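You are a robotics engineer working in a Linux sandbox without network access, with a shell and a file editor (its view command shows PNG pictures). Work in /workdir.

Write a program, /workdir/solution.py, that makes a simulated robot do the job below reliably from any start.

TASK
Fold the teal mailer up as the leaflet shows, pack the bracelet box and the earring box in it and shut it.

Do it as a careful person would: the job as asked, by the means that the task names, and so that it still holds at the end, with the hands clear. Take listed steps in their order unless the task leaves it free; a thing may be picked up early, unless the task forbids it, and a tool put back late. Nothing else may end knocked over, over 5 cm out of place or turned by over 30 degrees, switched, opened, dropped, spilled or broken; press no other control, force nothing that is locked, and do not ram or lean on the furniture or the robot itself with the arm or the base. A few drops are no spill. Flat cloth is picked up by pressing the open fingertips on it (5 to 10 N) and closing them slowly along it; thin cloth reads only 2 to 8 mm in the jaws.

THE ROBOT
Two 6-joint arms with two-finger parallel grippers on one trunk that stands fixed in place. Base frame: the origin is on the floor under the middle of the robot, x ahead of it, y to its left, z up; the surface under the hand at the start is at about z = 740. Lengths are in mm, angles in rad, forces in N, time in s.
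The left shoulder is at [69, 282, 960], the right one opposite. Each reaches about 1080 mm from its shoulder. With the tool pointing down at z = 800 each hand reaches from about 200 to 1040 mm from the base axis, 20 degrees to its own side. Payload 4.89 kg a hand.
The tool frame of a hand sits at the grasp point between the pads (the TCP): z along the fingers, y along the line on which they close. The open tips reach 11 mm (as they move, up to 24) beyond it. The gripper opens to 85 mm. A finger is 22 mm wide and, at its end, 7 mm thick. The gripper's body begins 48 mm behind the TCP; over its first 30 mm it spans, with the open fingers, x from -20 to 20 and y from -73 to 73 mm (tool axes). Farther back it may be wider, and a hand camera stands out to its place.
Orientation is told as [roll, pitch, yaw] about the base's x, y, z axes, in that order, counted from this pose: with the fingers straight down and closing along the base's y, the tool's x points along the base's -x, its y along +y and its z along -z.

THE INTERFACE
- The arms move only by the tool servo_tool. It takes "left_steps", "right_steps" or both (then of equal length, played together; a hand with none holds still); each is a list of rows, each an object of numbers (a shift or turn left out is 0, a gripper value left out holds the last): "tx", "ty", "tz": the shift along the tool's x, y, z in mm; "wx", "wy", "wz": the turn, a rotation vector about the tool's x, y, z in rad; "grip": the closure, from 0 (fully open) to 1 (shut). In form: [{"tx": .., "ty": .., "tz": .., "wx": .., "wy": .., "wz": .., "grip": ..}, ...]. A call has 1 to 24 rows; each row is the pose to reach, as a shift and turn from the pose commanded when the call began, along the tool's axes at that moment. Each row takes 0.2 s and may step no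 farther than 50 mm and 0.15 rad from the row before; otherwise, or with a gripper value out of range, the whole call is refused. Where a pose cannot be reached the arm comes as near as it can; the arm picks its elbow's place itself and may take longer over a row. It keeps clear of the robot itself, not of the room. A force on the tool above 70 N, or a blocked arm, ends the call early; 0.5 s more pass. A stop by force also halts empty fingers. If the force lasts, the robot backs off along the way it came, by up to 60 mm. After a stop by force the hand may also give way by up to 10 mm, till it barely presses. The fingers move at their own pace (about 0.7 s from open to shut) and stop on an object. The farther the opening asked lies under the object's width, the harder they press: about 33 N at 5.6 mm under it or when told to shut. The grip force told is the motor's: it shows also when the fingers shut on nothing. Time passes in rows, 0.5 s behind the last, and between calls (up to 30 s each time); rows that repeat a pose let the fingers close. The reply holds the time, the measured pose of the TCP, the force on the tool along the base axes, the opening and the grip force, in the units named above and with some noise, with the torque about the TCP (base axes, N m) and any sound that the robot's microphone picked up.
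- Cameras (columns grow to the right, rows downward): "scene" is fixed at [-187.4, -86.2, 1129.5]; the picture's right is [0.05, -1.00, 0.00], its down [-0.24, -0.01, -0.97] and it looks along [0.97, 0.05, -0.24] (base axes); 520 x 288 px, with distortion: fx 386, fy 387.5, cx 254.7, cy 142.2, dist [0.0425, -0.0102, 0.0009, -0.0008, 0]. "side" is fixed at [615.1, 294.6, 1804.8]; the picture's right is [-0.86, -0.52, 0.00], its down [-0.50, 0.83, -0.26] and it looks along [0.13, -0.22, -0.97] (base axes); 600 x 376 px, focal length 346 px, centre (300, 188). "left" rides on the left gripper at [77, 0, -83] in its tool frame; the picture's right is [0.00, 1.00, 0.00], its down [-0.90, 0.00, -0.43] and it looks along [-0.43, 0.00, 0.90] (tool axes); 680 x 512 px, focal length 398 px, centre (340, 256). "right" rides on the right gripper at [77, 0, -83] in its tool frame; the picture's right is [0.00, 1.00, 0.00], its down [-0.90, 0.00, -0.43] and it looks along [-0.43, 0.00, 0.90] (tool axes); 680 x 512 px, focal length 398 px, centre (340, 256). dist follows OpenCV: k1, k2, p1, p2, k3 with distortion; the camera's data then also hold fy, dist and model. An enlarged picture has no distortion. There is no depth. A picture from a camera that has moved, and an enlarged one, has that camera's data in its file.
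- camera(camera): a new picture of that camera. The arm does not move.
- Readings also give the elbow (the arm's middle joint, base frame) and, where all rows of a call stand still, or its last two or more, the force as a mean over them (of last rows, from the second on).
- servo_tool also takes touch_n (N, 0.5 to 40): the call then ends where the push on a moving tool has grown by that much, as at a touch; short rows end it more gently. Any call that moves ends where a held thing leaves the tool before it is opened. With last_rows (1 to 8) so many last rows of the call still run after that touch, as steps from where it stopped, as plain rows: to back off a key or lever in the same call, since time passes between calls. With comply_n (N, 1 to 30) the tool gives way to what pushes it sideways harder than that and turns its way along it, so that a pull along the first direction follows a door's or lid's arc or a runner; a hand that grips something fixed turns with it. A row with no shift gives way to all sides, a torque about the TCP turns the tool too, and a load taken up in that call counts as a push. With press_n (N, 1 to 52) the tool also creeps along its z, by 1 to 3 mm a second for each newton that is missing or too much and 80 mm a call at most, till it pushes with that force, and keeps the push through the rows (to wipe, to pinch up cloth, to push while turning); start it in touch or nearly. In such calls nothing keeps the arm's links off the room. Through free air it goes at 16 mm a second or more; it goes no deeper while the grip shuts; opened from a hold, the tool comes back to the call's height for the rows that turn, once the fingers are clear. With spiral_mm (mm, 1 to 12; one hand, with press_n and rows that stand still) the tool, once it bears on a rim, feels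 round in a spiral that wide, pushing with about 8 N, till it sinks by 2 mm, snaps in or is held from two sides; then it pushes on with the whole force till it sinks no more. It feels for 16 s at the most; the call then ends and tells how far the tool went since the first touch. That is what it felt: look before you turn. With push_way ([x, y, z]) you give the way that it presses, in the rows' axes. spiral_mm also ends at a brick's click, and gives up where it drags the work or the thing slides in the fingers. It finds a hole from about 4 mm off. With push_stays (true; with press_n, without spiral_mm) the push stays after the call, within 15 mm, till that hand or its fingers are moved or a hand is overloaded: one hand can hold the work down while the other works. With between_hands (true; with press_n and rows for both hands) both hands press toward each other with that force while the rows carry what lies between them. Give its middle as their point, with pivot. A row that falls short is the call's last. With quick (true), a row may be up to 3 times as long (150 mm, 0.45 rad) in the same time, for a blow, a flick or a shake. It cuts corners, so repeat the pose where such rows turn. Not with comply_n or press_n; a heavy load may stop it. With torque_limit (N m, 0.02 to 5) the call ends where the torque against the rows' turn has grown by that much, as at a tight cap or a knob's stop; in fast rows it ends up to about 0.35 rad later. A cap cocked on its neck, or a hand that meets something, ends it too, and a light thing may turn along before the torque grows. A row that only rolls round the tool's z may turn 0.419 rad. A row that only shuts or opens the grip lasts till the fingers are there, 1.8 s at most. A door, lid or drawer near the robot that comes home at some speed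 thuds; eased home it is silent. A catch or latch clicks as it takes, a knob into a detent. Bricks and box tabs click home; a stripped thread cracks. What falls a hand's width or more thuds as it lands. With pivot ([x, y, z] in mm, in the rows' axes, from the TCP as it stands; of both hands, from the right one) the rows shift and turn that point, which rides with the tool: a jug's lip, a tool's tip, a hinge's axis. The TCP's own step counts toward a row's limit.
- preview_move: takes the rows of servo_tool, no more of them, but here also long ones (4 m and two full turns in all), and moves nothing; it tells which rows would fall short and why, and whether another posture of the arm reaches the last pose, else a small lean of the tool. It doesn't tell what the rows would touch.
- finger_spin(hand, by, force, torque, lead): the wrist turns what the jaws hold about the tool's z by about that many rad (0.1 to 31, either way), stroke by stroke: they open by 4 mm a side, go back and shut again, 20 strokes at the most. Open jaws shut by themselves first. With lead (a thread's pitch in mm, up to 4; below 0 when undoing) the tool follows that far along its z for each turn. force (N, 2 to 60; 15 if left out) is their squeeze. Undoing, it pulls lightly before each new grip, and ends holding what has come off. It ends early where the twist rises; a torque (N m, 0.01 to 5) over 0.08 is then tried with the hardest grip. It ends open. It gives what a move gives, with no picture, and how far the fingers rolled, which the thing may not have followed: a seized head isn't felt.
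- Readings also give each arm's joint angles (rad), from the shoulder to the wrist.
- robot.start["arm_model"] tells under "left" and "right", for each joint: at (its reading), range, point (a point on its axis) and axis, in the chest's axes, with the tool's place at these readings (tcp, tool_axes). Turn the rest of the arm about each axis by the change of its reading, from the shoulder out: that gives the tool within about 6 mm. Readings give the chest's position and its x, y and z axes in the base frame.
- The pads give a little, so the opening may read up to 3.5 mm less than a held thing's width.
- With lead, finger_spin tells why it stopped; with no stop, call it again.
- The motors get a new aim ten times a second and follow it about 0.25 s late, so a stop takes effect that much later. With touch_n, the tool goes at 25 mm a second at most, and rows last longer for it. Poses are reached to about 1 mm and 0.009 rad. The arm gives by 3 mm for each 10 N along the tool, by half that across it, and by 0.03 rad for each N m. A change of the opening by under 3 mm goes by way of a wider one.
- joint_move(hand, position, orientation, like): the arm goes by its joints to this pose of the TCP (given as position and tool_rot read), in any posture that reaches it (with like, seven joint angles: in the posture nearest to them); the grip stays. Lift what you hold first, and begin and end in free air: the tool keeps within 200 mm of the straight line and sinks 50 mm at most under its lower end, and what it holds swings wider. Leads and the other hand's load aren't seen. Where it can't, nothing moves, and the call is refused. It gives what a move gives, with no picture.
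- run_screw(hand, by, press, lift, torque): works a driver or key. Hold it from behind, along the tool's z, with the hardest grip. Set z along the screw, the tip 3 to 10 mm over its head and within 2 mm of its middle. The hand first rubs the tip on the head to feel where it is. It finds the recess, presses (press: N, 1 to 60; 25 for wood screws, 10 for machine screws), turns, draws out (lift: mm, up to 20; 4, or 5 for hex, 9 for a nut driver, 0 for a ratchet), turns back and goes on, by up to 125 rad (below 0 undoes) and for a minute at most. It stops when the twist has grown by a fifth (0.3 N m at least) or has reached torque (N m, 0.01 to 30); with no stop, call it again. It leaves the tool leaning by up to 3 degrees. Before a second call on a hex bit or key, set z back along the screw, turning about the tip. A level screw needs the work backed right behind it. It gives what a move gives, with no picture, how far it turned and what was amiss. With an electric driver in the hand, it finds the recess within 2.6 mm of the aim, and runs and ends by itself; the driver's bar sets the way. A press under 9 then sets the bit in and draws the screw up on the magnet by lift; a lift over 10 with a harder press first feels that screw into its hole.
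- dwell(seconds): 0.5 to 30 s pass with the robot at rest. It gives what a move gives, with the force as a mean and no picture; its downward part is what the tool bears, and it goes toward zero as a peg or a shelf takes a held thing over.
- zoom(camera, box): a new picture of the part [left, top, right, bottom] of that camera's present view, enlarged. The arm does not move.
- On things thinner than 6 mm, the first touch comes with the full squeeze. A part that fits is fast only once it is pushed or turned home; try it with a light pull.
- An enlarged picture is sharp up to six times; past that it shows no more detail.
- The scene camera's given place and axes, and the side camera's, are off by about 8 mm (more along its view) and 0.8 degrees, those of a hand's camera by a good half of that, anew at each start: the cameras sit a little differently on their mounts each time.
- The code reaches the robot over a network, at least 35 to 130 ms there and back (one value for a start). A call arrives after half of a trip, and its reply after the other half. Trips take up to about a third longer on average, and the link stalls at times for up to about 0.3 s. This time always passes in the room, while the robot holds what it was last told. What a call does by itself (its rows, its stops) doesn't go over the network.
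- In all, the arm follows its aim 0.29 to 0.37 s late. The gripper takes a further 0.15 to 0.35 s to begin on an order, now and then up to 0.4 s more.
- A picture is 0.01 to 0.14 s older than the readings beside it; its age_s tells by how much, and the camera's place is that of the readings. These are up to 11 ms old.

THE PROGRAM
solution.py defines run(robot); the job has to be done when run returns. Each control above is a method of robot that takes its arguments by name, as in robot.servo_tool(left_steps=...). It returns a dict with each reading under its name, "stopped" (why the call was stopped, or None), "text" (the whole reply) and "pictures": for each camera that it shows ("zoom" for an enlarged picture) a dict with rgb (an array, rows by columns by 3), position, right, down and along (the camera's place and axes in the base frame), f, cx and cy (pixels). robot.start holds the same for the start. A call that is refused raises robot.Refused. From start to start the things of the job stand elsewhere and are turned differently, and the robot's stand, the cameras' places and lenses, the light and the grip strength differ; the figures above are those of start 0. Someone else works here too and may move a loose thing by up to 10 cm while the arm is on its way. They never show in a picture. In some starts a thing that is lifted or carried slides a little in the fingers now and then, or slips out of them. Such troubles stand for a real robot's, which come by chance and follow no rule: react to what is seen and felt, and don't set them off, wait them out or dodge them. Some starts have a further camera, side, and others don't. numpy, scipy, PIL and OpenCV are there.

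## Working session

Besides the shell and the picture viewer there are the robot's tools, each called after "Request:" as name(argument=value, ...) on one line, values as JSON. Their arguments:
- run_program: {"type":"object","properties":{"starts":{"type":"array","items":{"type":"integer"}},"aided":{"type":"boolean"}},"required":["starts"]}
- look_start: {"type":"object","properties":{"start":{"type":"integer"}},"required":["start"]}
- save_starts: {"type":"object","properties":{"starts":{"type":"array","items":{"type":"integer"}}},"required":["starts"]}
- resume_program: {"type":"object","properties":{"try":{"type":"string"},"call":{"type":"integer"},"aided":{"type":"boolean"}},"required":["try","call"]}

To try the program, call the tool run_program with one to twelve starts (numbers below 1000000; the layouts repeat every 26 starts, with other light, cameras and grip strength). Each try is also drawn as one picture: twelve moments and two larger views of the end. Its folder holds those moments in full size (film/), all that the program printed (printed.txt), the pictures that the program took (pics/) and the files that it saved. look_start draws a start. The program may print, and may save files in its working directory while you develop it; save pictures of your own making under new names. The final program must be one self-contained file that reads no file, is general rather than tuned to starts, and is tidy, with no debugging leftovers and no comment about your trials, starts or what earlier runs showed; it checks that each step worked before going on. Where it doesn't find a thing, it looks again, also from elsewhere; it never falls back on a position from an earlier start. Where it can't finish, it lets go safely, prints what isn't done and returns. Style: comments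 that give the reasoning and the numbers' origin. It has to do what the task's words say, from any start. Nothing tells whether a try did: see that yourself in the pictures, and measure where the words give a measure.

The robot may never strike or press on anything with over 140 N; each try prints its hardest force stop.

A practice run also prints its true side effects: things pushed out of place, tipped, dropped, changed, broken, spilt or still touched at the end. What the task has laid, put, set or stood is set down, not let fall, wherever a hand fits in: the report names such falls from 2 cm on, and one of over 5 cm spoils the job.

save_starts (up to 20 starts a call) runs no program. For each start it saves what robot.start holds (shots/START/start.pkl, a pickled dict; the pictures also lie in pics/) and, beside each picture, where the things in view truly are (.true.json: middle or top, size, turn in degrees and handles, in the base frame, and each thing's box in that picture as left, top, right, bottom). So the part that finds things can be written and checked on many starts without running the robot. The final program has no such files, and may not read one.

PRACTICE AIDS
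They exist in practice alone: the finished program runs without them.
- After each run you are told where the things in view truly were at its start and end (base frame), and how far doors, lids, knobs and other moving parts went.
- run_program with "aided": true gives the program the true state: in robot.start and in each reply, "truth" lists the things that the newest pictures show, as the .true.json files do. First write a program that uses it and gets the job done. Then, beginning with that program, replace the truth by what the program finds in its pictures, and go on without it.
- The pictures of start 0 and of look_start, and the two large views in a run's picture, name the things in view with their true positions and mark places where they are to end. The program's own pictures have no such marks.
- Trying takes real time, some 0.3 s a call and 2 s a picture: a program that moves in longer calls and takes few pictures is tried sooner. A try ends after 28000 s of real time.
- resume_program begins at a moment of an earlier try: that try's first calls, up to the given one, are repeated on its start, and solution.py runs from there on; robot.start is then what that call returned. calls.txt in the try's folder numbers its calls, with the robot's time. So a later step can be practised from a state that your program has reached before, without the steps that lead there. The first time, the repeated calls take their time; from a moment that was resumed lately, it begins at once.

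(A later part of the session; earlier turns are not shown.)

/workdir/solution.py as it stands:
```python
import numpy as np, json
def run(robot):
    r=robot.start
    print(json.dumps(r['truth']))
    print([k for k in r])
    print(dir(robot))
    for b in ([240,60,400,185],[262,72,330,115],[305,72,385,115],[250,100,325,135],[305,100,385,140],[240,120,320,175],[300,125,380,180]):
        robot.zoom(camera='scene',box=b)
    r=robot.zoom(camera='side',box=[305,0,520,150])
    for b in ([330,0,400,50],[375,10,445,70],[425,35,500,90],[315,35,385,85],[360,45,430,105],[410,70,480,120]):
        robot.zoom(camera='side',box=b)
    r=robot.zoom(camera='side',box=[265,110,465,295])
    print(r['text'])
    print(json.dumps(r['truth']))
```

```bash
cd /workdir && cat > dev/lib0.py <<'E'
import numpy as np, json, time, cv2
from scipy.spatial.transform import Rotation as Rot
np.set_printoptions(precision=1,suppress=True,linewidth=200)
R0=np.diag([-1.,1.,-1.])
D=np.radians
def unit(v): v=np.asarray(v,float); return v/np.linalg.norm(v)
def pose(R,p):
    T=np.eye(4);T[:3,:3]=R;T[:3,3]=p;return T
def rot(axis,a): return Rot.from_rotvec(unit(axis)*a).as_matrix()
def inv(T): return pose(T[:3,:3].T,-T[:3,:3].T@T[:3,3])
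def measured(r,h): return pose(Rot.from_euler('xyz',r[h+'_tool_rot']).as_matrix()@R0,r[h+'_position'])
def frame(z,x):
    z=unit(z);x=np.asarray(x,float);x=unit(x-z*(x@z));return np.c_[x,np.cross(z,x),z]
def tip(R,p,at=(0,0,24.)): return pose(R,np.asarray(p,float)-R@np.asarray(at,float))
def between(A,B,mm=40,rad=0.13):
    w=Rot.from_matrix(A[:3,:3].T@B[:3,:3]).as_rotvec()
    n=int(max(1,np.ceil(np.linalg.norm(B[:3,3]-A[:3,3])/mm),np.ceil(np.linalg.norm(w)/rad)))
    return [pose(A[:3,:3]@Rot.from_rotvec(w*k/n).as_matrix(),A[:3,3]+(B[:3,3]-A[:3,3])*k/n) for k in range(1,n+1)]
SH={'front wall':'F','back wall':'B','lid':'lid','tuck flap':'tuck','left front ear':'LFe','right front ear':'RFe','left back ear':'LBe','right back ear':'RBe','left outer wall':'Lo','left wall top':'Lt','left inner wall':'Li','right outer wall':'Ro','right wall top':'Rt','right inner wall':'Ri','left lid wing':'Lw','right lid wing':'Rw'}
class Rig:
    def __init__(s,robot):
        s.robot=robot;s.r=robot.start
        s.cmd={h:measured(s.r,h) for h in('left','right')}
        s.M=np.eye(4)
        s.true={}
        s.note(s.r)
    def note(s,r):
        for t in r.get('truth',[]): s.true[t['name']]=t
    def trueM(s):
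        t=s.true['teal mailer'];return pose(rot((0,0,1),D(t['yaw'])),[t['centre'][0],t['centre'][1],740.])
    def angles(s,r=None):
        r=r or s.r
        T={t['name']:t for t in r.get('truth',[])}
        o=' '.join(f"{v}={T['teal mailer '+k]['now']:.0f}" for k,v in SH.items() if 'teal mailer '+k in T)
        if 'teal mailer' in T: m=T['teal mailer'];o+=f" | {m['centre']} {m['yaw']} t{m['tilt']}"
        return o
    def log(s,tag,hands=('left','right')):
        o=f"[{s.robot._n}] {tag} t={s.r['time']:.1f}"
        for h in hands:
            T=inv(s.M)@measured(s.r,h);C=inv(s.M)@s.cmd[h]
            o+=f" {h[0].upper()} tip{(T@[0,0,24,1])[:3]} e{((T-C)@[0,0,24,1])[:3]} F{s.M[:3,:3].T@s.r[h+'_ft_force']} w{s.r[h+'_grip_width']}"
        if s.r['stopped']: o+=' STOP '+str(s.r['stopped'])
        print(o,'\n     ',s.angles())
    def play(s,paths,grip={},**kw):
        n=max(len(p) for p in paths.values())
        for i in range(0,n,20):
            a={};last={}
            for h,p in paths.items():
                rows=[]
                for k in range(i,min(n,i+20)):
                    T=p[min(k,len(p)-1)];d=inv(s.cmd[h])@T
                    row=dict(zip(('tx','ty','tz','wx','wy','wz'),map(float,np.r_[d[:3,3],Rot.from_matrix(d[:3,:3]).as_rotvec()])))
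                    if h in grip: row['grip']=float(grip[h])
                    rows.append(row);last[h]=T
                a[h+'_steps']=rows
            s.r=s.robot.servo_tool(**a,**kw);s.note(s.r)
            if s.r['stopped'] or 'press_n' in kw or 'comply_n' in kw:
                for h in paths: s.cmd[h]=measured(s.r,h)
                if s.r['stopped']: break
            else: s.cmd.update(last)
        return s.r
    def go(s,grip={},mm=40,rad=0.13,hold=0,opts={},**targets):
        paths={}
        for h,Ts in targets.items():
            if not isinstance(Ts,list): Ts=[Ts]
            p=[s.cmd[h]]
            for T in Ts: p+=between(p[-1],s.M@T,mm,rad)
            paths[h]=p[1:]+[p[-1]]*hold
        return s.play(paths,grip,**opts)
    def here(s,h): return inv(s.M)@s.cmd[h]
    def snap(s,cam='side',p=(0,0,30),half=200):
        c=s.robot.start['pictures'].get(cam) if cam in('side','scene') else None
        if c is None:
            c=s.robot.camera(camera=cam)['pictures'][cam]
            if cam in('side','scene'): s.robot.start['pictures'][cam]=c
        q=(s.M@np.r_[p,1])[:3]-c['position'];z=q@c['along']
        u=c['cx']+c['f']*(q@c['right'])/z;v=c['cy']+c['f']*(q@c['down'])/z
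        H,W=c['rgb'].shape[:2];a=c['f']*half/z;b=a*H/W
        u=np.clip(u,a,W-a);v=np.clip(v,b,H-b)
        r=s.robot.zoom(camera=cam,box=[int(u-a),int(v-b),int(u+a),int(v+b)]);s.note(r)
        print(f'[{s.robot._n}] snap {cam}',s.angles(r))
        return r
def shift(T,d): return pose(T[:3,:3],T[:3,3]+np.asarray(d,float))
E
cat > dev/e1.py <<'E'
def run(robot):
    g=Rig(robot);g.M=g.trueM()
    t0=time.time()
    # right hand camera straight down over the blank
    Rc=frame((0,-0.43,-0.9),(0,-1,0))
    g.go(right=tip(Rc,(0,80,480),(77,0,-83)),grip={'right':0});g.log('over')
    print(g.r['text'],list(g.r['pictures']),time.time()-t0)
    r=robot.camera(camera='right');print(r['text'],time.time()-t0)
    for b in ([120,60,360,240],[320,60,560,240],[220,240,460,420]): robot.zoom(camera='right',box=b)
    print(time.time()-t0)
    Rr=frame((0,0,-1),(0,-1,0))
    g.go(right=tip(Rr,(250,-100,150)),grip={'right':1});g.log('away')
    Rl=frame((0.6,0,-0.8),(-1,0,0))
    g.go(left=tip(Rl,(-60,20,30)),grip={'left':1},hold=2);g.log('left over')
    g.go(left=tip(Rl,(-60,20,0)),mm=3,opts=dict(touch_n=3));g.log('left touch');print(g.r['text'])
    g.play({'left':[g.cmd['left']]*3});g.log('still')
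    g.play({'left':[g.cmd['left']]*5},press_n=12,push_stays=True,push_way=list(map(float,g.cmd['left'][:3,:3].T@[0,0,-1])));g.log('press');print(g.r['text'])
    g.go(right=tip(Rr,(50,-140,20)),hold=2);g.log('right over')
    g.go(right=tip(Rr,(50,-140,-5)),mm=2,opts=dict(touch_n=2));g.log('right touch')
    g.go(right=shift(g.here('right'),(0,0,1)),hold=3);g.log('up')
    g.go(right=shift(g.here('right'),(0,15,0)),mm=1,opts=dict(touch_n=2));g.log('edge')
    g.snap();g.snap('scene')
    print(time.time()-t0)
E
cat dev/lib0.py dev/e1.py > solution.py
```

```text
(no output)
```

Request:
run_program(starts=[11], aided=true)

```text
start 11: the program ran to its end; ended at 22 s after 16 calls; force stops 0; side effects: mailer is still touched; picture: runs/004_start11/film.png
truly, at the start (base frame, mm): teal mailer middle [645.0, -206.0, 741.0], turned -88.0 degrees; bracelet box middle [1041.0, -106.0, 753.0], turned -57.0 degrees; teal mailer inside top [649.0, -205.0, 743.0], turned -88.0 degrees; earring box middle [981.0, -14.0, 753.0], turned -147.0 degrees; teal mailer left inner wall middle [639.0, -7.0, 741.0], turned to 0.0 degrees (shut 90.0, open 0.0); teal mailer left wall top middle [640.0, -41.0, 741.0], turned to 0.0 degrees (shut 90.0, open 0.0); teal mailer right front ear middle [557.0, -331.0, 741.0], turned to -0.0 degrees (shut 90.0, open 0.0); teal mailer left front ear middle [550.0, -86.0, 741.0], turned to -0.0 degrees (shut 90.0, open 0.0); teal mailer left outer wall middle [641.0, -76.0, 741.0], turned to 0.0 degrees (shut 90.0, open 0.0); teal mailer right outer wall middle [649.0, -335.0, 741.0], turned to 0.0 degrees (shut 90.0, open 0.0); teal mailer right wall top middle [650.0, -370.0, 741.0], turned to 0.0 degrees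 (shut 90.0, open 0.0); teal mailer right inner wall middle [652.0, -405.0, 741.0], turned to 0.0 degrees (shut 90.0, open 0.0); teal mailer front wall middle [553.0, -208.0, 741.0], turned to 0.0 degrees (shut 90.0, open 0.0); teal mailer left back ear middle [733.0, -80.0, 741.0], turned to 0.0 degrees (shut 90.0, open 0.0); teal mailer right back ear middle [741.0, -325.0, 741.0], turned to 0.0 degrees (shut 90.0, open 0.0); teal mailer back wall middle [738.0, -203.0, 741.0], turned to -0.0 degrees (shut 90.0, open 0.0)
truly, at the end (base frame, mm): teal mailer middle [646.0, -206.0, 741.0], turned -88.0 degrees; bracelet box middle [1041.0, -106.0, 753.0], turned -57.0 degrees; teal mailer inside top [650.0, -206.0, 743.0], turned -88.0 degrees; earring box middle [981.0, -14.0, 753.0], turned -147.0 degrees; teal mailer left outer wall middle [642.0, -76.0, 741.0], turned to 0.0 degrees (shut 90.0, open 0.0); teal mailer right front ear middle [558.0, -331.0, 742.0], turned to -0.0 degrees (shut 90.0, open 0.0); teal mailer front wall middle [553.0, -209.0, 742.0], turned to 0.0 degrees (shut 90.0, open 0.0); teal mailer left back ear middle [734.0, -81.0, 741.0], turned to 0.0 degrees (shut 90.0, open 0.0); teal mailer left wall top middle [641.0, -41.0, 742.0], turned to -0.0 degrees (shut 90.0, open 0.0); teal mailer back wall middle [739.0, -203.0, 741.0], turned to 0.0 degrees (shut 90.0, open 0.0); teal mailer left front ear middle [550.0, -86.0, 742.0], turned to 0.0 degrees (shut 90.0, open 0.0); teal mailer left inner wall middle [639.0, -7.0, 742.0], turned to -0.0 degrees (shut 90.0, open 0.0); teal mailer right outer wall middle [650.0, -336.0, 742.0], turned to 0.0 degrees (shut 90.0, open 0.0); teal mailer left lid wing middle [828.0, -90.0, 741.0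], turned to 0.0 degrees (shut 90.0, open 0.0); teal mailer right wall top middle [651.0, -371.0, 742.0], turned to -0.0 degrees (shut 90.0, open 0.0); teal mailer lid middle [830.0, -200.0, 742.0], turned to -0.0 degrees (shut 90.0, open 0.0)
truly, parts that move: teal mailer left inner wall turns from 90 (shut) to 0 (open) degrees: 0 at the start, 0 to 0 on the way, -0 at the end; teal mailer left wall top turns from 90 (shut) to 0 (open) degrees: 0 at the start, 0 to 0 on the way, -0 at the end; teal mailer right front ear turns from 90 (shut) to 0 (open) degrees: -0 at the start, -0 to -0 on the way, -0 at the end; teal mailer left front ear turns from 90 (shut) to 0 (open) degrees: -0 at the start, -0 to -0 on the way, 0 at the end; teal mailer left outer wall turns from 90 (shut) to 0 (open) degrees: 0 at the start, 0 to 0 on the way, 0 at the end; teal mailer right outer wall turns from 90 (shut) to 0 (open) degrees: 0 at the start, 0 to 0 on the way, 0 at the end; teal mailer right wall top turns from 90 (shut) to 0 (open) degrees: 0 at the start, 0 to 0 on the way, -0 at the end; teal mailer right inner wall turns from 90 (shut) to 0 (open) degrees: 0 at the start, 0 to 0 on the way, -0 at the end
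ime: 14.6
left_position: [662.3, -130.7, 768.3]
left_tool_rot: [0.007, -0.649, -1.544]
left_ft_force: [-2.9, 1.5, 11.8]
left_mean force: [-2.67, 1.07, 10.44]
left_still pressing with: 12
left_torque: [-0.05, 0.08, -0.03]
left_grip_width: 0.0
left_gripper_force: 17.2
left_joint angles: [0.408, 0.935, 0.0, 1.442, 2.691, 0.995, -1.038]
left_elbow: [372.0, 278.0, 1210.5]
right_position: [545.3, -470.9, 900.7]
right_tool_rot: [-0.001, -0.031, 0.03]
right_ft_force: [-0.1, -1.0, -1.0]
right_mean force: [-0.02, 0.16, -0.03]
right_torque: [0.01, -0.01, -0.04]
right_grip_width: 0.0
right_gripper_force: 21.5
right_joint angles: [-0.387, 0.126, 0.0, 2.11, 2.265, 1.56, -0.417]
right_elbow: [110.6, -435.8, 1381.0]
left joints allow a turn about the tool's z of: [1.92, -4.014]
chest position: [-0.3, -0.0, 960.0]
chest axes: [[1.0, 0.0, 0.0003], [0.0, 1.0, -0.0001], [-0.0003, 0.0001, 1.0]]
[12] right over t=17.1 L tip[-60.1  20.1   9.2] e[0.  0.1 0. ] F[-0.8 -3.1 11.8] w0.0 R tip[  59.9 -142.     5.7] e[  9.9  -2.  -14.3] F[0.2 0.1 0.2] w0.0 
      F=0 B=0 lid=-0 LFe=0 RFe=-0 LBe=0 Lo=0 Lt=-0 Li=-0 Ro=0 Rt=-0 Lw=0 | [646.0, -206.0, 741.0] -88.0 t0
[13] right touch t=18.7 L tip[-60.1  20.1   9.2] e[0.  0.1 0. ] F[-0.7 -2.4 12.2] w0.0 R tip[  60.6 -142.2    0.3] e[0. 0. 0.] F[-0.6  0.4  0.6] w0.0 STOP stopped in row 5 (right hand): the force on the tool changed by as much as was asked; the commanded pose now lies on the row's line, as far along as the tool got 
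      F=0 B=0 lid=-0 LFe=0 RFe=-0 LBe=0 Lo=0 Lt=-0 Li=-0 Ro=0 Rt=-0 Lw=0 | [646.0, -206.0, 741.0] -88.0 t0
[14] up t=20.3 L tip[-60.1  20.1   9.2] e[0.  0.1 0. ] F[-1.6 -2.5 12. ] w0.0 R tip[  60.6 -142.2    0.5] e[ 0.  -0.  -0.8] F[-0.2 -0.8  0.2] w0.0 
      F=0 B=0 lid=-0 LFe=0 RFe=-0 LBe=0 Lo=0 Lt=-0 Li=-0 Ro=0 Rt=-0 Lw=0 | [646.0, -206.0, 741.0] -88.0 t0
[15] edge t=22.1 L tip[-60.1  20.1   9.2] e[0.  0.1 0. ] F[-1.5 -2.2 12.1] w0.0 R tip[  61.  -139.2    0.4] e[0. 0. 0.] F[-0.2 -0.7 -0.8] w0.0 STOP stopped in row 6 (right hand): the force on the tool changed by as much as was asked; the commanded pose now lies on the row's line, as far along as the tool got 
      F=0 B=0 lid=-0 LFe=0 RFe=-0 LBe=0 Lo=0 Lt=-0 Li=-0 Ro=0 Rt=-0 Lw=0 | [646.0, -206.0, 741.0] -88.0 t0
[16] snap side F=0 B=0 lid=-0 LFe=0 RFe=-0 LBe=0 Lo=0 Lt=-0 Li=-0 Ro=0 Rt=-0 Lw=0 | [646.0, -206.0, 741.0] -88.0 t0
[17] snap scene F=0 B=0 lid=-0 LFe=0 RFe=-0 LBe=0 Lo=0 Lt=-0 Li=-0 Ro=0 Rt=-0 Lw=0 | [646.0, -206.0, 741.0] -88.0 t0
44.835906744003296
```

```bash
cd /workdir && grep -v '^      F=' runs/004_start11/printed.txt | head -75 | cut -c1-330; ls runs/004_start11/pics
```

```text
[2] over t=2.2 L tip[-302.   -81.3  232.2] e[-0.2  0.2 -0.3] F[-0.2  0.1 -1.1] w85.3 R tip[  8.9  91.  344.8] e[  8.9 -12.3  -5.5] F[ 0.5  0.3 -0.4] w85.3 
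time: 2.2
left_position: [553.2, 93.0, 996.2]
left_tool_rot: [0.0, 0.0, 0.0]
left_ft_force: [0.1, 0.2, -1.1]
left_torque: [0.02, 0.01, 0.03]
left_grip_width: 85.3
left_gripper_force: 0.1
left_joint angles: [0.358, 0.255, 0.0, 1.662, 1.916, 1.571, 0.358]
left_elbow: [157.4, 377.6, 1367.8]
right_position: [745.8, -211.4, 1106.8]
right_tool_rot: [0.0, 0.408, 0.035]
right_ft_force: [0.3, -0.5, -0.4]
right_torque: [0.04, 0.02, -0.04]
right_grip_width: 85.3
right_gripper_force: 0.0
right_joint angles: [0.099, 1.033, 0.0, 0.03, 0.654, 1.546, 0.059]
right_elbow: [421.8, -374.2, 1176.7]
right hand out of reach, approached as far as the arm can: row 7 (row 7: joint 3 at its end (1 is at the shoulder); short by 18.0 mm and 0.035 rad)
right joints allow a turn about the tool's z of: [2.967, -2.967]
chest position: [0.1, -0.2, 960.0]
chest axes: [[1.0, 0.0001, -0.0001], [-0.0001, 1.0, 0.0001], [0.0001, -0.0001, 1.0]] [] 2.602614402770996
taken 3.84625244140625
5.989790916442871
[7] away t=5.5 L tip[-301.6  -81.5  232.5] e[ 0.2 -0.   0. ] F[1. 1. 0.] w85.3 R tip[ 261.8 -108.1  136.4] e[ 11.8  -8.1 -13.6] F[-0.7 -0.4  0.6] w0.0 
[8] left over t=9.2 L tip[-60.9  21.1  29.3] e[-0.9  1.1 -0.7] F[ 0.5 -0.1  0.1] w0.0 R tip[ 261.4 -107.8  136.4] e[ 11.4  -7.8 -13.6] F[ 0.8 -0.4 -0.5] w0.0 
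[9] left touch t=11.6 L tip[-60.3  20.    9.6] e[0. 0. 0.] F[-0.2 -0.7  0.8] w0.0 R tip[ 261.3 -107.8  136.5] e[ 11.3  -7.8 -13.5] F[0.  1.  0.3] w0.0 STOP stopped in row 9 (left hand): the force on the tool changed by as much as was asked; the commanded pose now lies on the row's line, as far along as the tool got 
time: 11.6
left_position: [662.4, -130.7, 768.8]
left_tool_rot: [0.003, -0.642, -1.541]
left_ft_force: [-0.7, 0.2, 0.8]
left_torque: [-0.01, -0.02, -0.02]
left_grip_width: 0.0
left_gripper_force: 16.7
left_joint angles: [0.41, 0.932, 0.0, 1.44, 2.684, 1.0, -1.038]
left_elbow: [369.9, 275.8, 1213.6]
right_position: [545.6, -470.9, 900.5]
right_tool_rot: [-0.001, -0.031, 0.03]
right_ft_force: [1.0, 0.0, 0.3]
right_torque: [-0.02, -0.03, -0.02]
right_grip_width: 0.0
right_gripper_force: 21.6
right_joint angles: [-0.387, 0.126, 0.0, 2.11, 2.265, 1.56, -0.417]
right_elbow: [110.6, -435.8, 1381.0]
left joints allow a turn about the tool's z of: [1.92, -4.014]
chest position: [-0.0, -0.1, 960.0]
chest axes: [[1.0, 0.0, 0.0], [0.0, 1.0, 0.0], [0.0, 0.0, 1.0]]
stopped in row 9 (left hand): the force on the tool changed by as much as was asked; the commanded pose now lies on the row's line, as far along as the tool got
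[10] still t=12.9 L tip[-60.3  19.9   9.6] e[-0.  -0.1  0. ] F[ 0.1 -0.2  0.1] w0.0 R tip[ 261.4 -107.8  136.5] e[ 11.4  -7.8 -13.5] F[-0.5  0.9 -1. ] w0.0 
[11] press t=14.6 L tip[-60.1  20.    9.2] e[0. 0. 0.] F[-1.6 -2.8 11.8] w0.0 R tip[ 261.3 -108.1  136.7] e[ 11.3  -8.1 -13.3] F[ 1.  -0.1 -1. ] w0.0 
time: 14.6
left_position: [662.3, -130.7, 768.3]
left_tool_rot: [0.007, -0.649, -1.544]
left_ft_force: [-2.9, 1.5, 11.8]
left_mean force: [-2.67, 1.07, 10.44]
left_still pressing with: 12
left_torque: [-0.05, 0.08, -0.03]
left_grip_width: 0.0
left_gripper_force: 17.2
left_joint angles: [0.408, 0.935, 0.0, 1.442, 2.691, 0.995, -1.038]
left_elbow: [372.0, 278.0, 1210.5]
right_position: [545.3, -470.9, 900.7]
right_tool_rot: [-0.001, -0.031, 0.03]
right_ft_force: [-0.1, -1.0, -1.0]
right_mean force: [-0.02, 0.16, -0.03]
right_torque: [0.01, -0.01, -0.04]
right_grip_width: 0.0
right_gripper_force: 21.5
right_joint angles: [-0.387, 0.126, 0.0, 2.11, 2.265, 1.56, -0.417]
right_elbow: [110.6, -435.8, 1381.0]
left joints allow a turn about the tool's z of: [1.92, -4.014]
chest position: [-0.3, -0.0, 960.0]
chest axes: [[1.0, 0.0, 0.0003], [0.0, 1.0, -0.0001], [-0.0003, 0.0001, 1.0]]
[12] right over t=17.1 L tip[-60.1  20.1   9.2] e[0.  0.1 0. ] F[-0.8 -3.1 11.8] w0.0 R tip[  59.9 -142.     5.7] e[  9.9  -2.  -14.3] F[0.2 0.1 0.2] w0.0 
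[13] right touch t=18.7 L tip[-60.1  20.1   9.2] e[0.  0.1 0. ] F[-0.7 -2.4 12.2] w0.0 R tip[  60.6 -142.2    0.3] e[0. 0. 0.] F[-0.6  0.4  0.6] w0.0 STOP stopped in row 5 (right hand): the force on the tool changed by as much as was asked; the commanded pose now lies on the row's line, as far along as the tool got 
000_left.json
000_left.png
000_right.json
000_right.png
000_scene.json
000_scene.png
000_side.json
000_side.png
002_right.json
002_right.png
003_zoom.json
003_zoom.png
004_zoom.json
004_zoom.png
005_zoom.json
005_zoom.png
018_zoom.json
018_zoom.png
020_zoom.json
020_zoom.png
```

View /workdir/runs/004_start11/film.png

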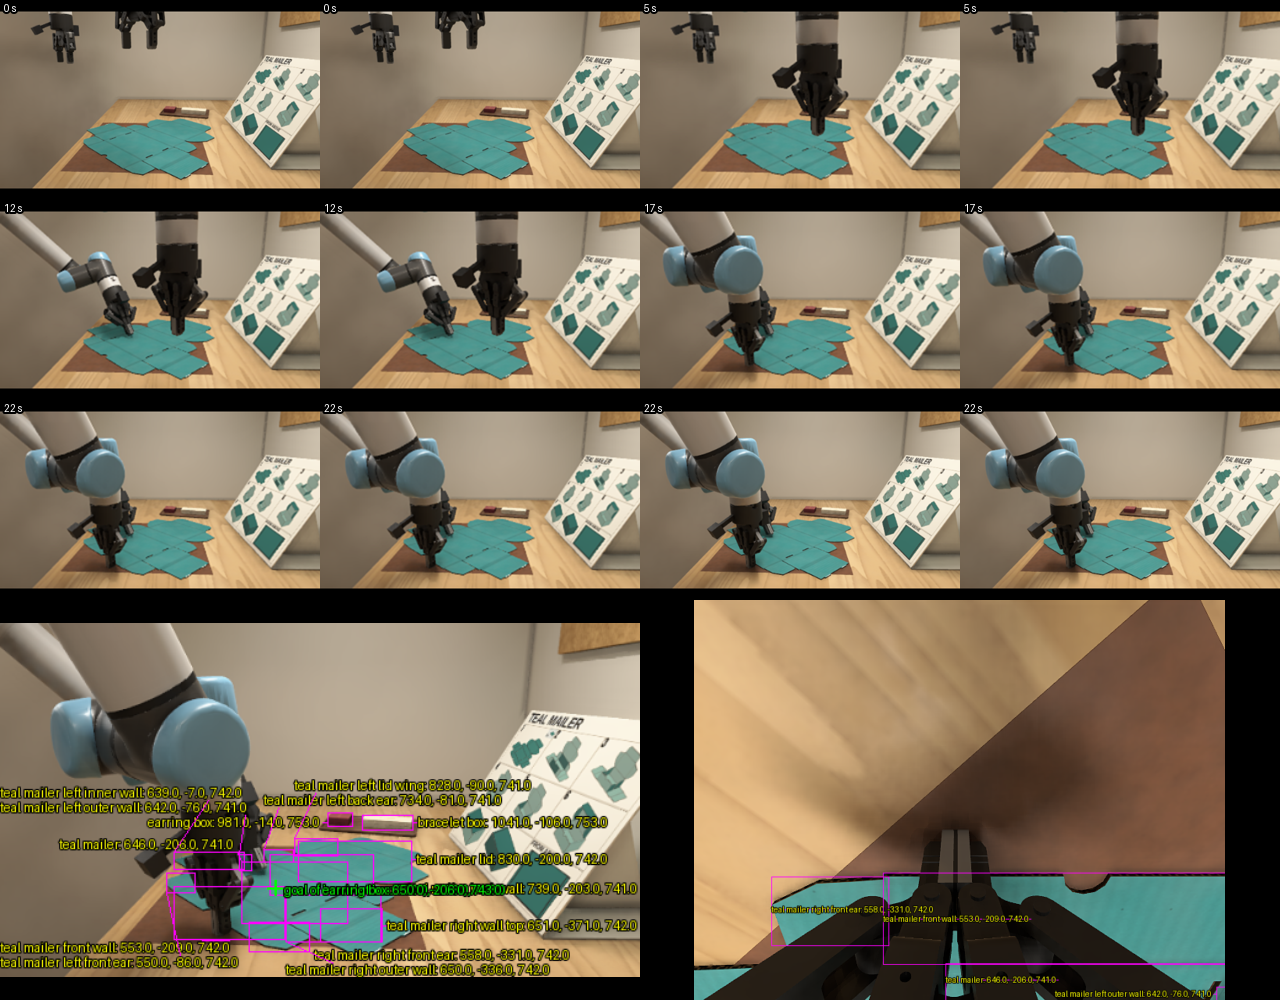

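```bash
cd /workdir && cat > dev/rect.py <<'E'
import sys,json,numpy as np,cv2
def rect(f,c0,yaw,z,x0,x1,y0,y1,s):
    c=json.load(open(f[:-4]+'.json'));im=cv2.imread(f)
    X,Y=np.meshgrid(np.arange(x0,x1,1/s),np.arange(y1,y0,-1/s))
    a=np.radians(yaw)
    P=np.stack([c0[0]+X*np.cos(a)-Y*np.sin(a),c0[1]+X*np.sin(a)+Y*np.cos(a),X*0+z],-1)-c['position']
    zz=P@c['along'];u=c['cx']+c['f']*(P@c['right'])/zz-.5;v=c['cy']+c['f']*(P@c['down'])/zz-.5
    o=cv2.remap(im,u.astype('f4'),v.astype('f4'),cv2.INTER_CUBIC)
    return o
if __name__=='__main__':
    x0,x1,y0,y1,s=-245,245,-140,320,3.
    o=None
    for n in ('002_right','003_zoom','004_zoom','005_zoom'):
        q=rect(f'runs/004_start11/pics/{n}.png',(645.5,-205.6),-88.1,742.8,x0,x1,y0,y1,s)
        if o is None:o=q
        else:
            m=cv2.erode((q.sum(2)>0).astype('u1'),np.ones((9,9)))>0;o[m]=q[m]
    cv2.imwrite('dev/blank.png',o)
E
python3 dev/rect.py
```

```text
(no output)
```

View /workdir/dev/blank.png

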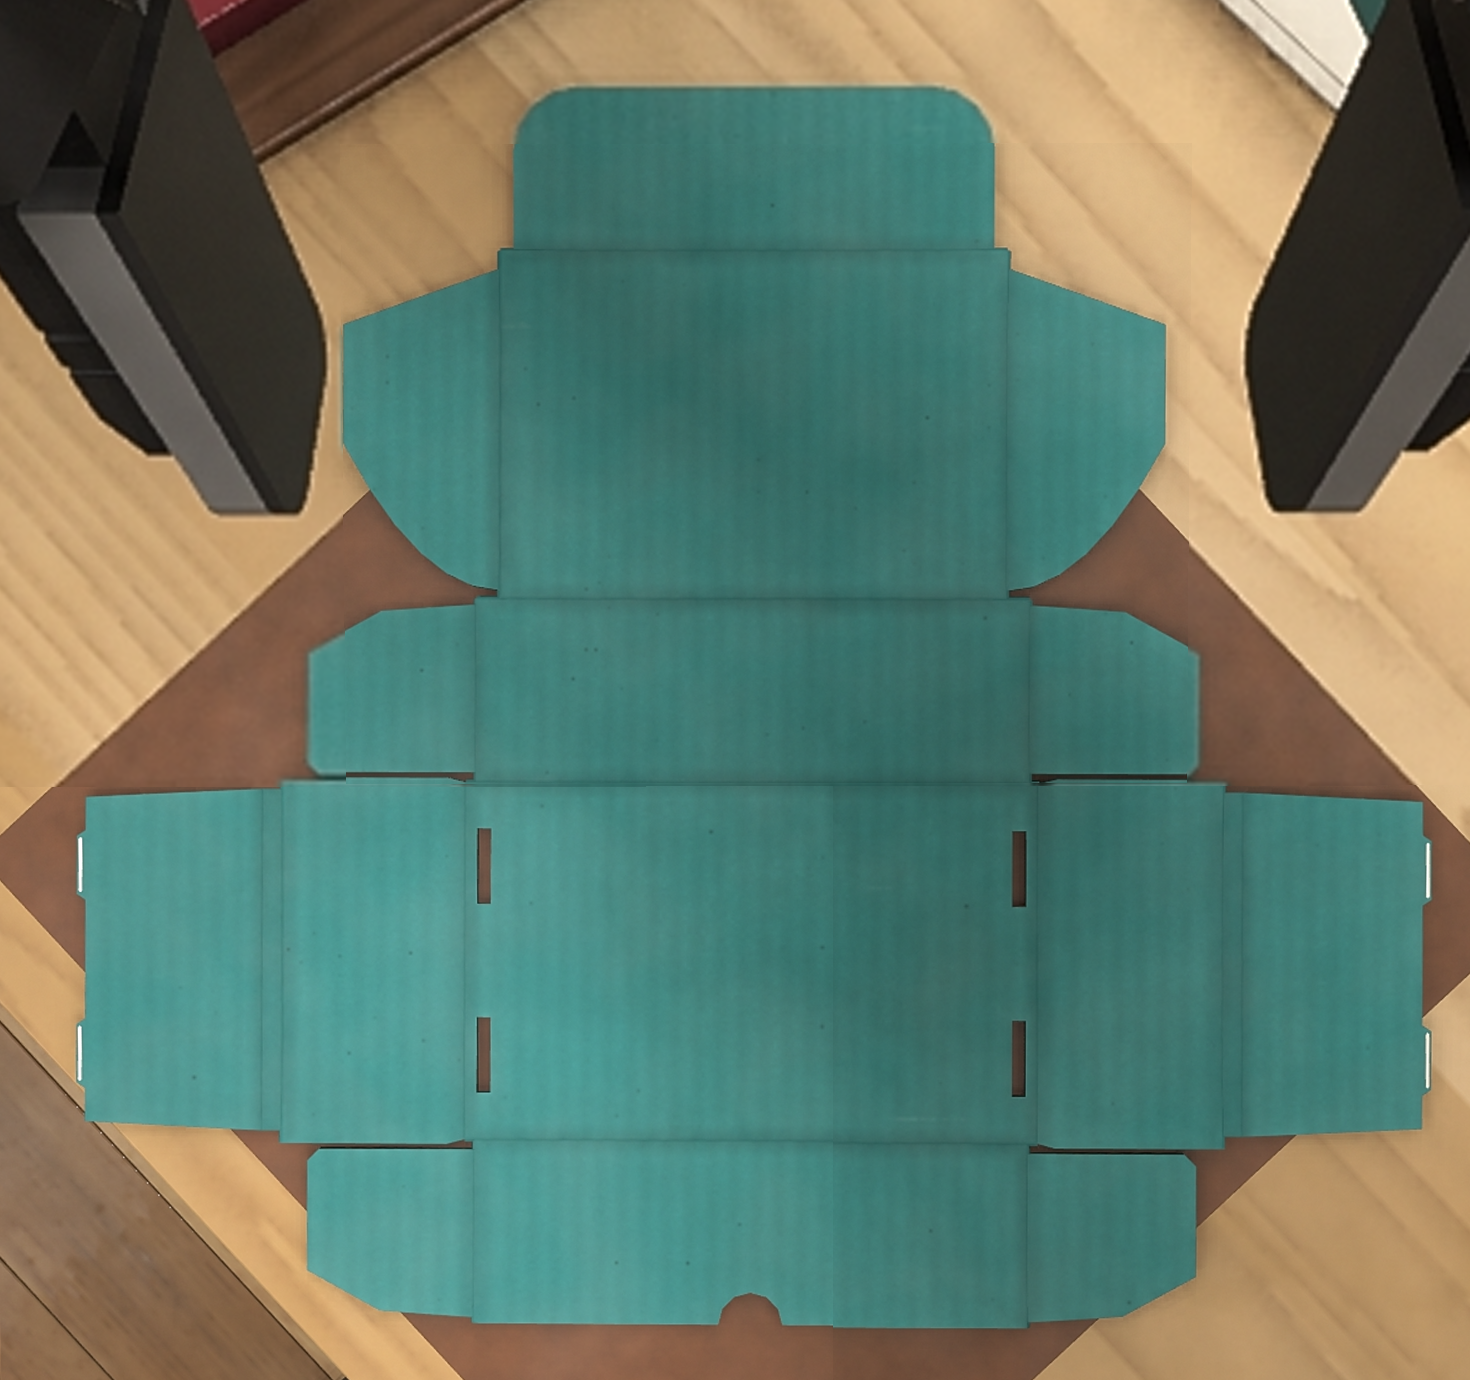

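```bash
cd /workdir && cat runs/004_start11/calls.txt | tail -8; python3 - <<'E'
s=open('dev/lib0.py').read()
s=s.replace("if s.r['stopped'] or 'press_n'","short=[l for l in s.r['text'].split('\\n') if 'short by' in l or 'out of reach' in l]\n            if short: print('SHORT',short)\n            if short or s.r['stopped'] or 'press_n'")
s=s.replace("F{s.M[:3,:3].T@s.r[h+'_ft_force']}","F{s.M[:3,:3].T@s.r.get(h+'_mean force',s.r[h+'_ft_force'])}")
s=s.replace("str(s.r['stopped'])","str(s.r['stopped'])[:90]")
s=s.replace("R0=np.diag","_LOG=open('log.txt','w')\ndef print(*a): _LOG.write(' '.join(map(str,a))+'\\n');_LOG.flush()\nR0=np.diag")
s=s.replace("{s.robot._n}","{s.robot._n-1}")
open('dev/lib0.py','w').write(s)
E
cat > dev/e2.py <<'E'
def run(robot):
    g=Rig(robot);g.M=pose(rot((0,0,1),D(-88)),[645.7,-205.8,740])
    Rr=frame((0,0,-1),(0,-1,0))
    H=('right',)
    at=(-11,0,24)
    g.go(right=tip(Rr,(55,-128,1.2),at),hold=3);g.log('pre',H)
    g.go(right=tip(Rr,(55,-124,1.2),at),mm=1,hold=4);g.log('push',H)
    g.go(right=tip(Rr,(55,-122.5,1.2),at),mm=1,hold=4);g.log('push',H)
    def P(a,r,n=0):
        a=D(a);return tip(Rr,(55,-61.5-r*np.cos(a)-n*np.sin(a),1.4+r*np.sin(a)-n*np.cos(a)),at)
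    g.go(right=[P(a,61) for a in range(2,21,2)],hold=5);g.log('20',H)
    g.go(right=[P(a,61) for a in range(24,45,4)],hold=5);g.log('44',H)
    g.go(right=shift(g.here('right'),(0,-30,0)),mm=5,hold=3);g.log('rel',H)
    g.r=robot.dwell(seconds=5);g.log('dwell',H)
    g.snap('side',(0,-60,30),150)
E
cat dev/lib0.py dev/e2.py > solution.py
```

```text
9 12.9 s servo_tool
10 14.6 s servo_tool
11 17.1 s servo_tool
12 18.7 s servo_tool
13 20.3 s servo_tool
14 22.1 s servo_tool
15 22.1 s zoom
16 22.2 s zoom
```

Request:
resume_program(try="004_start11", call=13, aided=true)

```text
start 11: the program ran to its end; ended at 41 s after 9 calls; force stops 0; side effects: mailer is still touched; picture: runs/005_start11/film.png
truly, at the start (base frame, mm): teal mailer middle [645.0, -206.0, 741.0], turned -88.0 degrees; bracelet box middle [1041.0, -106.0, 753.0], turned -57.0 degrees; teal mailer inside top [649.0, -205.0, 743.0], turned -88.0 degrees; earring box middle [981.0, -14.0, 753.0], turned -147.0 degrees; teal mailer left inner wall middle [639.0, -7.0, 741.0], turned to 0.0 degrees (shut 90.0, open 0.0); teal mailer left wall top middle [640.0, -41.0, 741.0], turned to 0.0 degrees (shut 90.0, open 0.0); teal mailer right front ear middle [557.0, -331.0, 741.0], turned to -0.0 degrees (shut 90.0, open 0.0); teal mailer left front ear middle [550.0, -86.0, 741.0], turned to -0.0 degrees (shut 90.0, open 0.0); teal mailer left outer wall middle [641.0, -76.0, 741.0], turned to 0.0 degrees (shut 90.0, open 0.0); teal mailer right outer wall middle [649.0, -335.0, 741.0], turned to 0.0 degrees (shut 90.0, open 0.0); teal mailer right wall top middle [650.0, -370.0, 741.0], turned to 0.0 degrees (shut 90.0, open 0.0); teal mailer right inner wall middle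 [652.0, -405.0, 741.0], turned to 0.0 degrees (shut 90.0, open 0.0); teal mailer front wall middle [553.0, -208.0, 741.0], turned to 0.0 degrees (shut 90.0, open 0.0); teal mailer left back ear middle [733.0, -80.0, 741.0], turned to 0.0 degrees (shut 90.0, open 0.0); teal mailer right back ear middle [741.0, -325.0, 741.0], turned to 0.0 degrees (shut 90.0, open 0.0); teal mailer back wall middle [738.0, -203.0, 741.0], turned to -0.0 degrees (shut 90.0, open 0.0)
truly, at the end (base frame, mm): teal mailer middle [647.0, -206.0, 741.0], turned -88.0 degrees; bracelet box middle [1041.0, -106.0, 753.0], turned -57.0 degrees; teal mailer inside top [651.0, -206.0, 743.0], turned -88.0 degrees; earring box middle [981.0, -14.0, 753.0], turned -147.0 degrees; teal mailer left outer wall middle [642.0, -76.0, 741.0], turned to 0.0 degrees (shut 90.0, open 0.0); teal mailer left back ear middle [734.0, -80.0, 742.0], turned to 0.0 degrees (shut 90.0, open 0.0); teal mailer left wall top middle [640.0, -41.0, 742.0], turned to -0.0 degrees (shut 90.0, open 0.0); teal mailer front wall middle [554.0, -210.0, 742.0], turned to 1.2 degrees (shut 90.0, open 0.0); teal mailer back wall middle [740.0, -202.0, 741.0], turned to 0.0 degrees (shut 90.0, open 0.0); teal mailer right front ear middle [560.0, -332.0, 742.0], turned to 0.0 degrees (shut 90.0, open 0.0); teal mailer left front ear middle [551.0, -87.0, 742.0], turned to 0.0 degrees (shut 90.0, open 0.0); teal mailer left inner wall middle [639.0, -7.0, 742.0], turned to -0.0 degrees (shut 90.0, open 0.0); teal mailer left lid wing middle [828.0, -88.0, 742.0], turned to 0.0 degrees (shut 90.0, open 0.0); teal mailer right outer wall middle [652.0, -336.0, 742.0], turned to 0.0 degrees (shut 90.0, open 0.0); teal mailer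 lid middle [831.0, -198.0, 742.0], turned to -0.0 degrees (shut 90.0, open 0.0); teal mailer right wall top middle [654.0, -371.0, 742.0], turned to 0.0 degrees (shut 90.0, open 0.0)
truly, parts that move: teal mailer left inner wall turns from 90 (shut) to 0 (open) degrees: 0 at the start, 0 to 0 on the way, -0 at the end; teal mailer left wall top turns from 90 (shut) to 0 (open) degrees: 0 at the start, 0 to 0 on the way, -0 at the end; teal mailer right front ear turns from 90 (shut) to 0 (open) degrees: -0 at the start, -0 to -0 on the way, 0 at the end; teal mailer left front ear turns from 90 (shut) to 0 (open) degrees: -0 at the start, -0 to -0 on the way, 0 at the end; teal mailer left outer wall turns from 90 (shut) to 0 (open) degrees: 0 at the start, 0 to 0 on the way, 0 at the end; teal mailer right outer wall turns from 90 (shut) to 0 (open) degrees: 0 at the start, 0 to 0 on the way, 0 at the end; teal mailer right wall top turns from 90 (shut) to 0 (open) degrees: 0 at the start, 0 to 0 on the way, 0 at the end; teal mailer right inner wall turns from 90 (shut) to 0 (open) degrees: 0 at the start, 0 to 0 on the way, -0 at the end
```

```bash
cd /workdir && d=$(ls -d runs/* | tail -1); ls $d; cat $d/log.txt
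```

```text
calls.txt
film
film.png
log.txt
pics
printed.txt
solution.py
[1] pre t=21.8 R tip[  55.9 -139.1    1.6] e[ 0.9 -0.1  0.4] F[-0.2 -0.  -0.2] w0.3 
      F=0 B=0 lid=-0 LFe=0 RFe=-0 LBe=0 Lo=0 Lt=-0 Li=-0 Ro=0 Rt=-0 Lw=0 | [646.0, -206.0, 741.0] -88.0 t0
[2] push t=24.3 R tip[  56.4 -135.2    1.1] e[ 1.4 -0.2 -0.1] F[ 0.3 -1.9  0.3] w0.3 
      F=0 B=0 lid=-0 LFe=0 RFe=0 LBe=0 Lo=0 Lt=-0 Li=-0 Ro=0 Rt=-0 Lw=0 | [646.0, -206.0, 741.0] -88.0 t0
[3] push t=26.2 R tip[  56.3 -133.9    1.3] e[ 1.3 -0.4  0.1] F[ 1.8 -3.4  0.3] w0.3 
      F=0 B=0 lid=0 LFe=0 RFe=0 LBe=0 Lo=0 Lt=-0 Li=-0 Ro=-0 Rt=0 Lw=0 | [647.0, -206.0, 741.0] -88.0 t0
[4] 20 t=29.9 R tip[  55.9 -130.3   22.5] e[ 0.9 -0.5  0.2] F[-0.2 -0.1  0.1] w0.3 
      F=1 B=0 lid=0 LFe=0 RFe=0 LBe=0 Lo=0 Lt=-0 Li=-0 Ro=0 Rt=0 Lw=0 | [647.0, -206.0, 741.0] -88.0 t0
[5] 44 t=32.8 R tip[  55.7 -117.4   44.1] e[ 0.7 -1.   0.3] F[-0.2  0.1  0.2] w0.3 
      F=1 B=0 lid=-0 LFe=0 RFe=0 LBe=0 Lo=0 Lt=-0 Li=-0 Ro=0 Rt=0 Lw=0 | [647.0, -206.0, 741.0] -88.0 t0
[6] rel t=35.3 R tip[  56.3 -146.6   44. ] e[ 1.3 -0.2  0.2] F[ 0.2 -0.1  0.4] w0.3 
      F=1 B=0 lid=-0 LFe=0 RFe=0 LBe=0 Lo=0 Lt=-0 Li=-0 Ro=0 Rt=0 Lw=0 | [647.0, -206.0, 741.0] -88.0 t0
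[7] dwell t=40.9 R tip[  56.3 -146.6   44. ] e[ 1.3 -0.2  0.2] F[-0.   0.2 -0.1] w0.3 
      F=1 B=0 lid=-0 LFe=0 RFe=0 LBe=0 Lo=0 Lt=-0 Li=-0 Ro=0 Rt=0 Lw=0 | [647.0, -206.0, 741.0] -88.0 t0
[9] snap side F=1 B=0 lid=-0 LFe=0 RFe=0 LBe=0 Lo=0 Lt=-0 Li=-0 Ro=0 Rt=0 Lw=0 | [647.0, -206.0, 741.0] -88.0 t0
```

```bash
cd /workdir && cat > dev/e2.py <<'E'
def run(robot):
    g=Rig(robot);g.M=pose(rot((0,0,1),D(-88.1)),[645.4,-205.8,740])
    Rr=frame((0,0,-1),(0,-1,0))
    H=('right',)
    at=(-11,0,24)
    Rl=frame((0.65,0,-0.76),(-1,0,0))
    X=35
    g.go(left=tip(Rl,(-30,20,30)),right=tip(Rr,(X,-130,60),at),grip={'left':0.4,'right':1},hold=2);g.log('over')
    g.go(left=tip(Rl,(-30,20,0)),mm=3,opts=dict(touch_n=4));g.log('left touch')
    g.play({'left':[g.cmd['left']]*6},press_n=25,push_stays=True,push_way=list(map(float,g.cmd['left'][:3,:3].T@[0,0,-1])));g.log('press')
    g.go(right=tip(Rr,(X,-129,1),at),mm=15,hold=3);g.log('pre',H)
    g.go(right=tip(Rr,(X,-124,1),at),mm=2,hold=4);g.log('push',H)
    g.go(right=tip(Rr,(X,-122.5,1),at),mm=1,hold=4);g.log('push',H)
    def P(a,r,n=0):
        a=D(a);return tip(Rr,(X,-61.5-r*np.cos(a)-n*np.sin(a),1.4+r*np.sin(a)-n*np.cos(a)),at)
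    g.go(right=[P(a,61,.4) for a in range(2,11,2)],hold=8);g.log('10',H)
    g.go(right=[P(a,61,.6) for a in range(12,21,2)],hold=8);g.log('20',H)
    g.go(right=[P(a,61,1) for a in range(24,45,4)],hold=8);g.log('44',H)
    g.go(right=[P(a,61,2) for a in range(48,65,4)],hold=8);g.log('64',H)
    g.go(right=[P(75,58,1.4),P(90,50,1.4)],mm=5,hold=12);g.log('90',H)
    for a in (80,70,60,50):
        g.go(right=[P(a,50,1.4)],mm=5,hold=10);g.log(f'back{a}',H)
    g.r=robot.dwell(seconds=5);g.log('dwell',H)
    for a in (90,105,120,100,80,60):
        g.go(right=[P(a,50,1.4)],mm=8,hold=10);g.log(f'to{a}',H)
    for a in (90,120,140,110,90,70):
        g.go(right=[P(a,50,1.4)],mm=8,hold=10);g.log(f'to{a}',H)
    g.r=robot.dwell(seconds=10);g.log('dwell',H)
    g.r=robot.dwell(seconds=20);g.log('dwell',H)
    g.snap('side',(0,-60,30),150)
E
cat dev/lib0.py dev/e2.py > solution.py
```

```text
(no output)
```

Request:
run_program(starts=[11], aided=true)

```text
start 11: the program ran to its end; ended at 123 s after 31 calls; force stops 0; side effects: mailer is still touched; picture: runs/006_start11/film.png
truly, at the start (base frame, mm): teal mailer middle [645.0, -206.0, 741.0], turned -88.0 degrees; bracelet box middle [1041.0, -106.0, 753.0], turned -57.0 degrees; teal mailer inside top [649.0, -205.0, 743.0], turned -88.0 degrees; earring box middle [981.0, -14.0, 753.0], turned -147.0 degrees; teal mailer left inner wall middle [639.0, -7.0, 741.0], turned to 0.0 degrees (shut 90.0, open 0.0); teal mailer left wall top middle [640.0, -41.0, 741.0], turned to 0.0 degrees (shut 90.0, open 0.0); teal mailer right front ear middle [557.0, -331.0, 741.0], turned to -0.0 degrees (shut 90.0, open 0.0); teal mailer left front ear middle [550.0, -86.0, 741.0], turned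 to -0.0 degrees (shut 90.0, open 0.0); teal mailer left outer wall middle [641.0, -76.0, 741.0], turned to 0.0 degrees (shut 90.0, open 0.0); teal mailer right outer wall middle [649.0, -335.0, 741.0], turned to 0.0 degrees (shut 90.0, open 0.0); teal mailer right wall top middle [650.0, -370.0, 741.0], turned to 0.0 degrees (shut 90.0, open 0.0); teal mailer right inner wall middle [652.0, -405.0, 741.0], turned to 0.0 degrees (shut 90.0, open 0.0); teal mailer front wall middle [553.0, -208.0, 741.0], turned to 0.0 degrees (shut 90.0, open 0.0); teal mailer left back ear middle [733.0, -80.0, 741.0], turned to 0.0 degrees (shut 90.0, open 0.0); teal mailer right back ear middle [741.0, -325.0, 741.0], turned to 0.0 degrees (shut 90.0, open 0.0); teal mailer back wall middle [738.0, -203.0, 741.0], turned to -0.0 degrees (shut 90.0, open 0.0)
truly, at the end (base frame, mm): teal mailer middle [647.0, -206.0, 741.0], turned -88.0 degrees; bracelet box middle [1041.0, -106.0, 753.0], turned -57.0 degrees; teal mailer inside top [651.0, -206.0, 743.0], turned -88.0 degrees; earring box middle [981.0, -14.0, 753.0], turned -147.0 degrees; teal mailer front wall middle [554.0, -209.0, 742.0], turned to 0.7 degrees (shut 90.0, open 0.0); teal mailer back wall middle [740.0, -203.0, 741.0], turned to 0.0 degrees (shut 90.0, open 0.0); teal mailer left outer wall middle [642.0, -76.0, 742.0], turned to 0.1 degrees (shut 90.0, open 0.0); teal mailer left back ear middle [734.0, -80.0, 742.0], turned to 0.0 degrees (shut 90.0, open 0.0); teal mailer right front ear middle [559.0, -331.0, 742.0], turned to -0.0 degrees (shut 90.0, open 0.0); teal mailer left wall top middle [641.0, -41.0, 742.0], turned to -0.0 degrees (shut 90.0, open 0.0); teal mailer left front ear middle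 [551.0, -86.0, 742.0], turned to -0.0 degrees (shut 90.0, open 0.0); teal mailer right outer wall middle [651.0, -336.0, 742.0], turned to 0.0 degrees (shut 90.0, open 0.0); teal mailer left inner wall middle [640.0, -7.0, 742.0], turned to -0.0 degrees (shut 90.0, open 0.0); teal mailer lid middle [831.0, -200.0, 742.0], turned to -0.0 degrees (shut 90.0, open 0.0); teal mailer right wall top middle [652.0, -371.0, 742.0], turned to -0.0 degrees (shut 90.0, open 0.0); teal mailer left lid wing middle [828.0, -89.0, 741.0], turned to 0.0 degrees (shut 90.0, open 0.0)
truly, parts that move: teal mailer left inner wall turns from 90 (shut) to 0 (open) degrees: 0 at the start, 0 to 0 on the way, -0 at the end; teal mailer left wall top turns from 90 (shut) to 0 (open) degrees: 0 at the start, 0 to 0 on the way, -0 at the end; teal mailer right front ear turns from 90 (shut) to 0 (open) degrees: -0 at the start, -0 to -0 on the way, -0 at the end; teal mailer left front ear turns from 90 (shut) to 0 (open) degrees: -0 at the start, -0 to -0 on the way, -0 at the end; teal mailer left outer wall turns from 90 (shut) to 0 (open) degrees: 0 at the start, 0 to 0.2 on the way, 0.1 at the end; teal mailer right outer wall turns from 90 (shut) to 0 (open) degrees: 0 at the start, 0 to 0.1 on the way, 0 at the end; teal mailer right wall top turns from 90 (shut) to 0 (open) degrees: 0 at the start, 0 to 0 on the way, -0 at the end; teal mailer right inner wall turns from 90 (shut) to 0 (open) degrees: 0 at the start, 0 to 0 on the way, 0 at the end
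```

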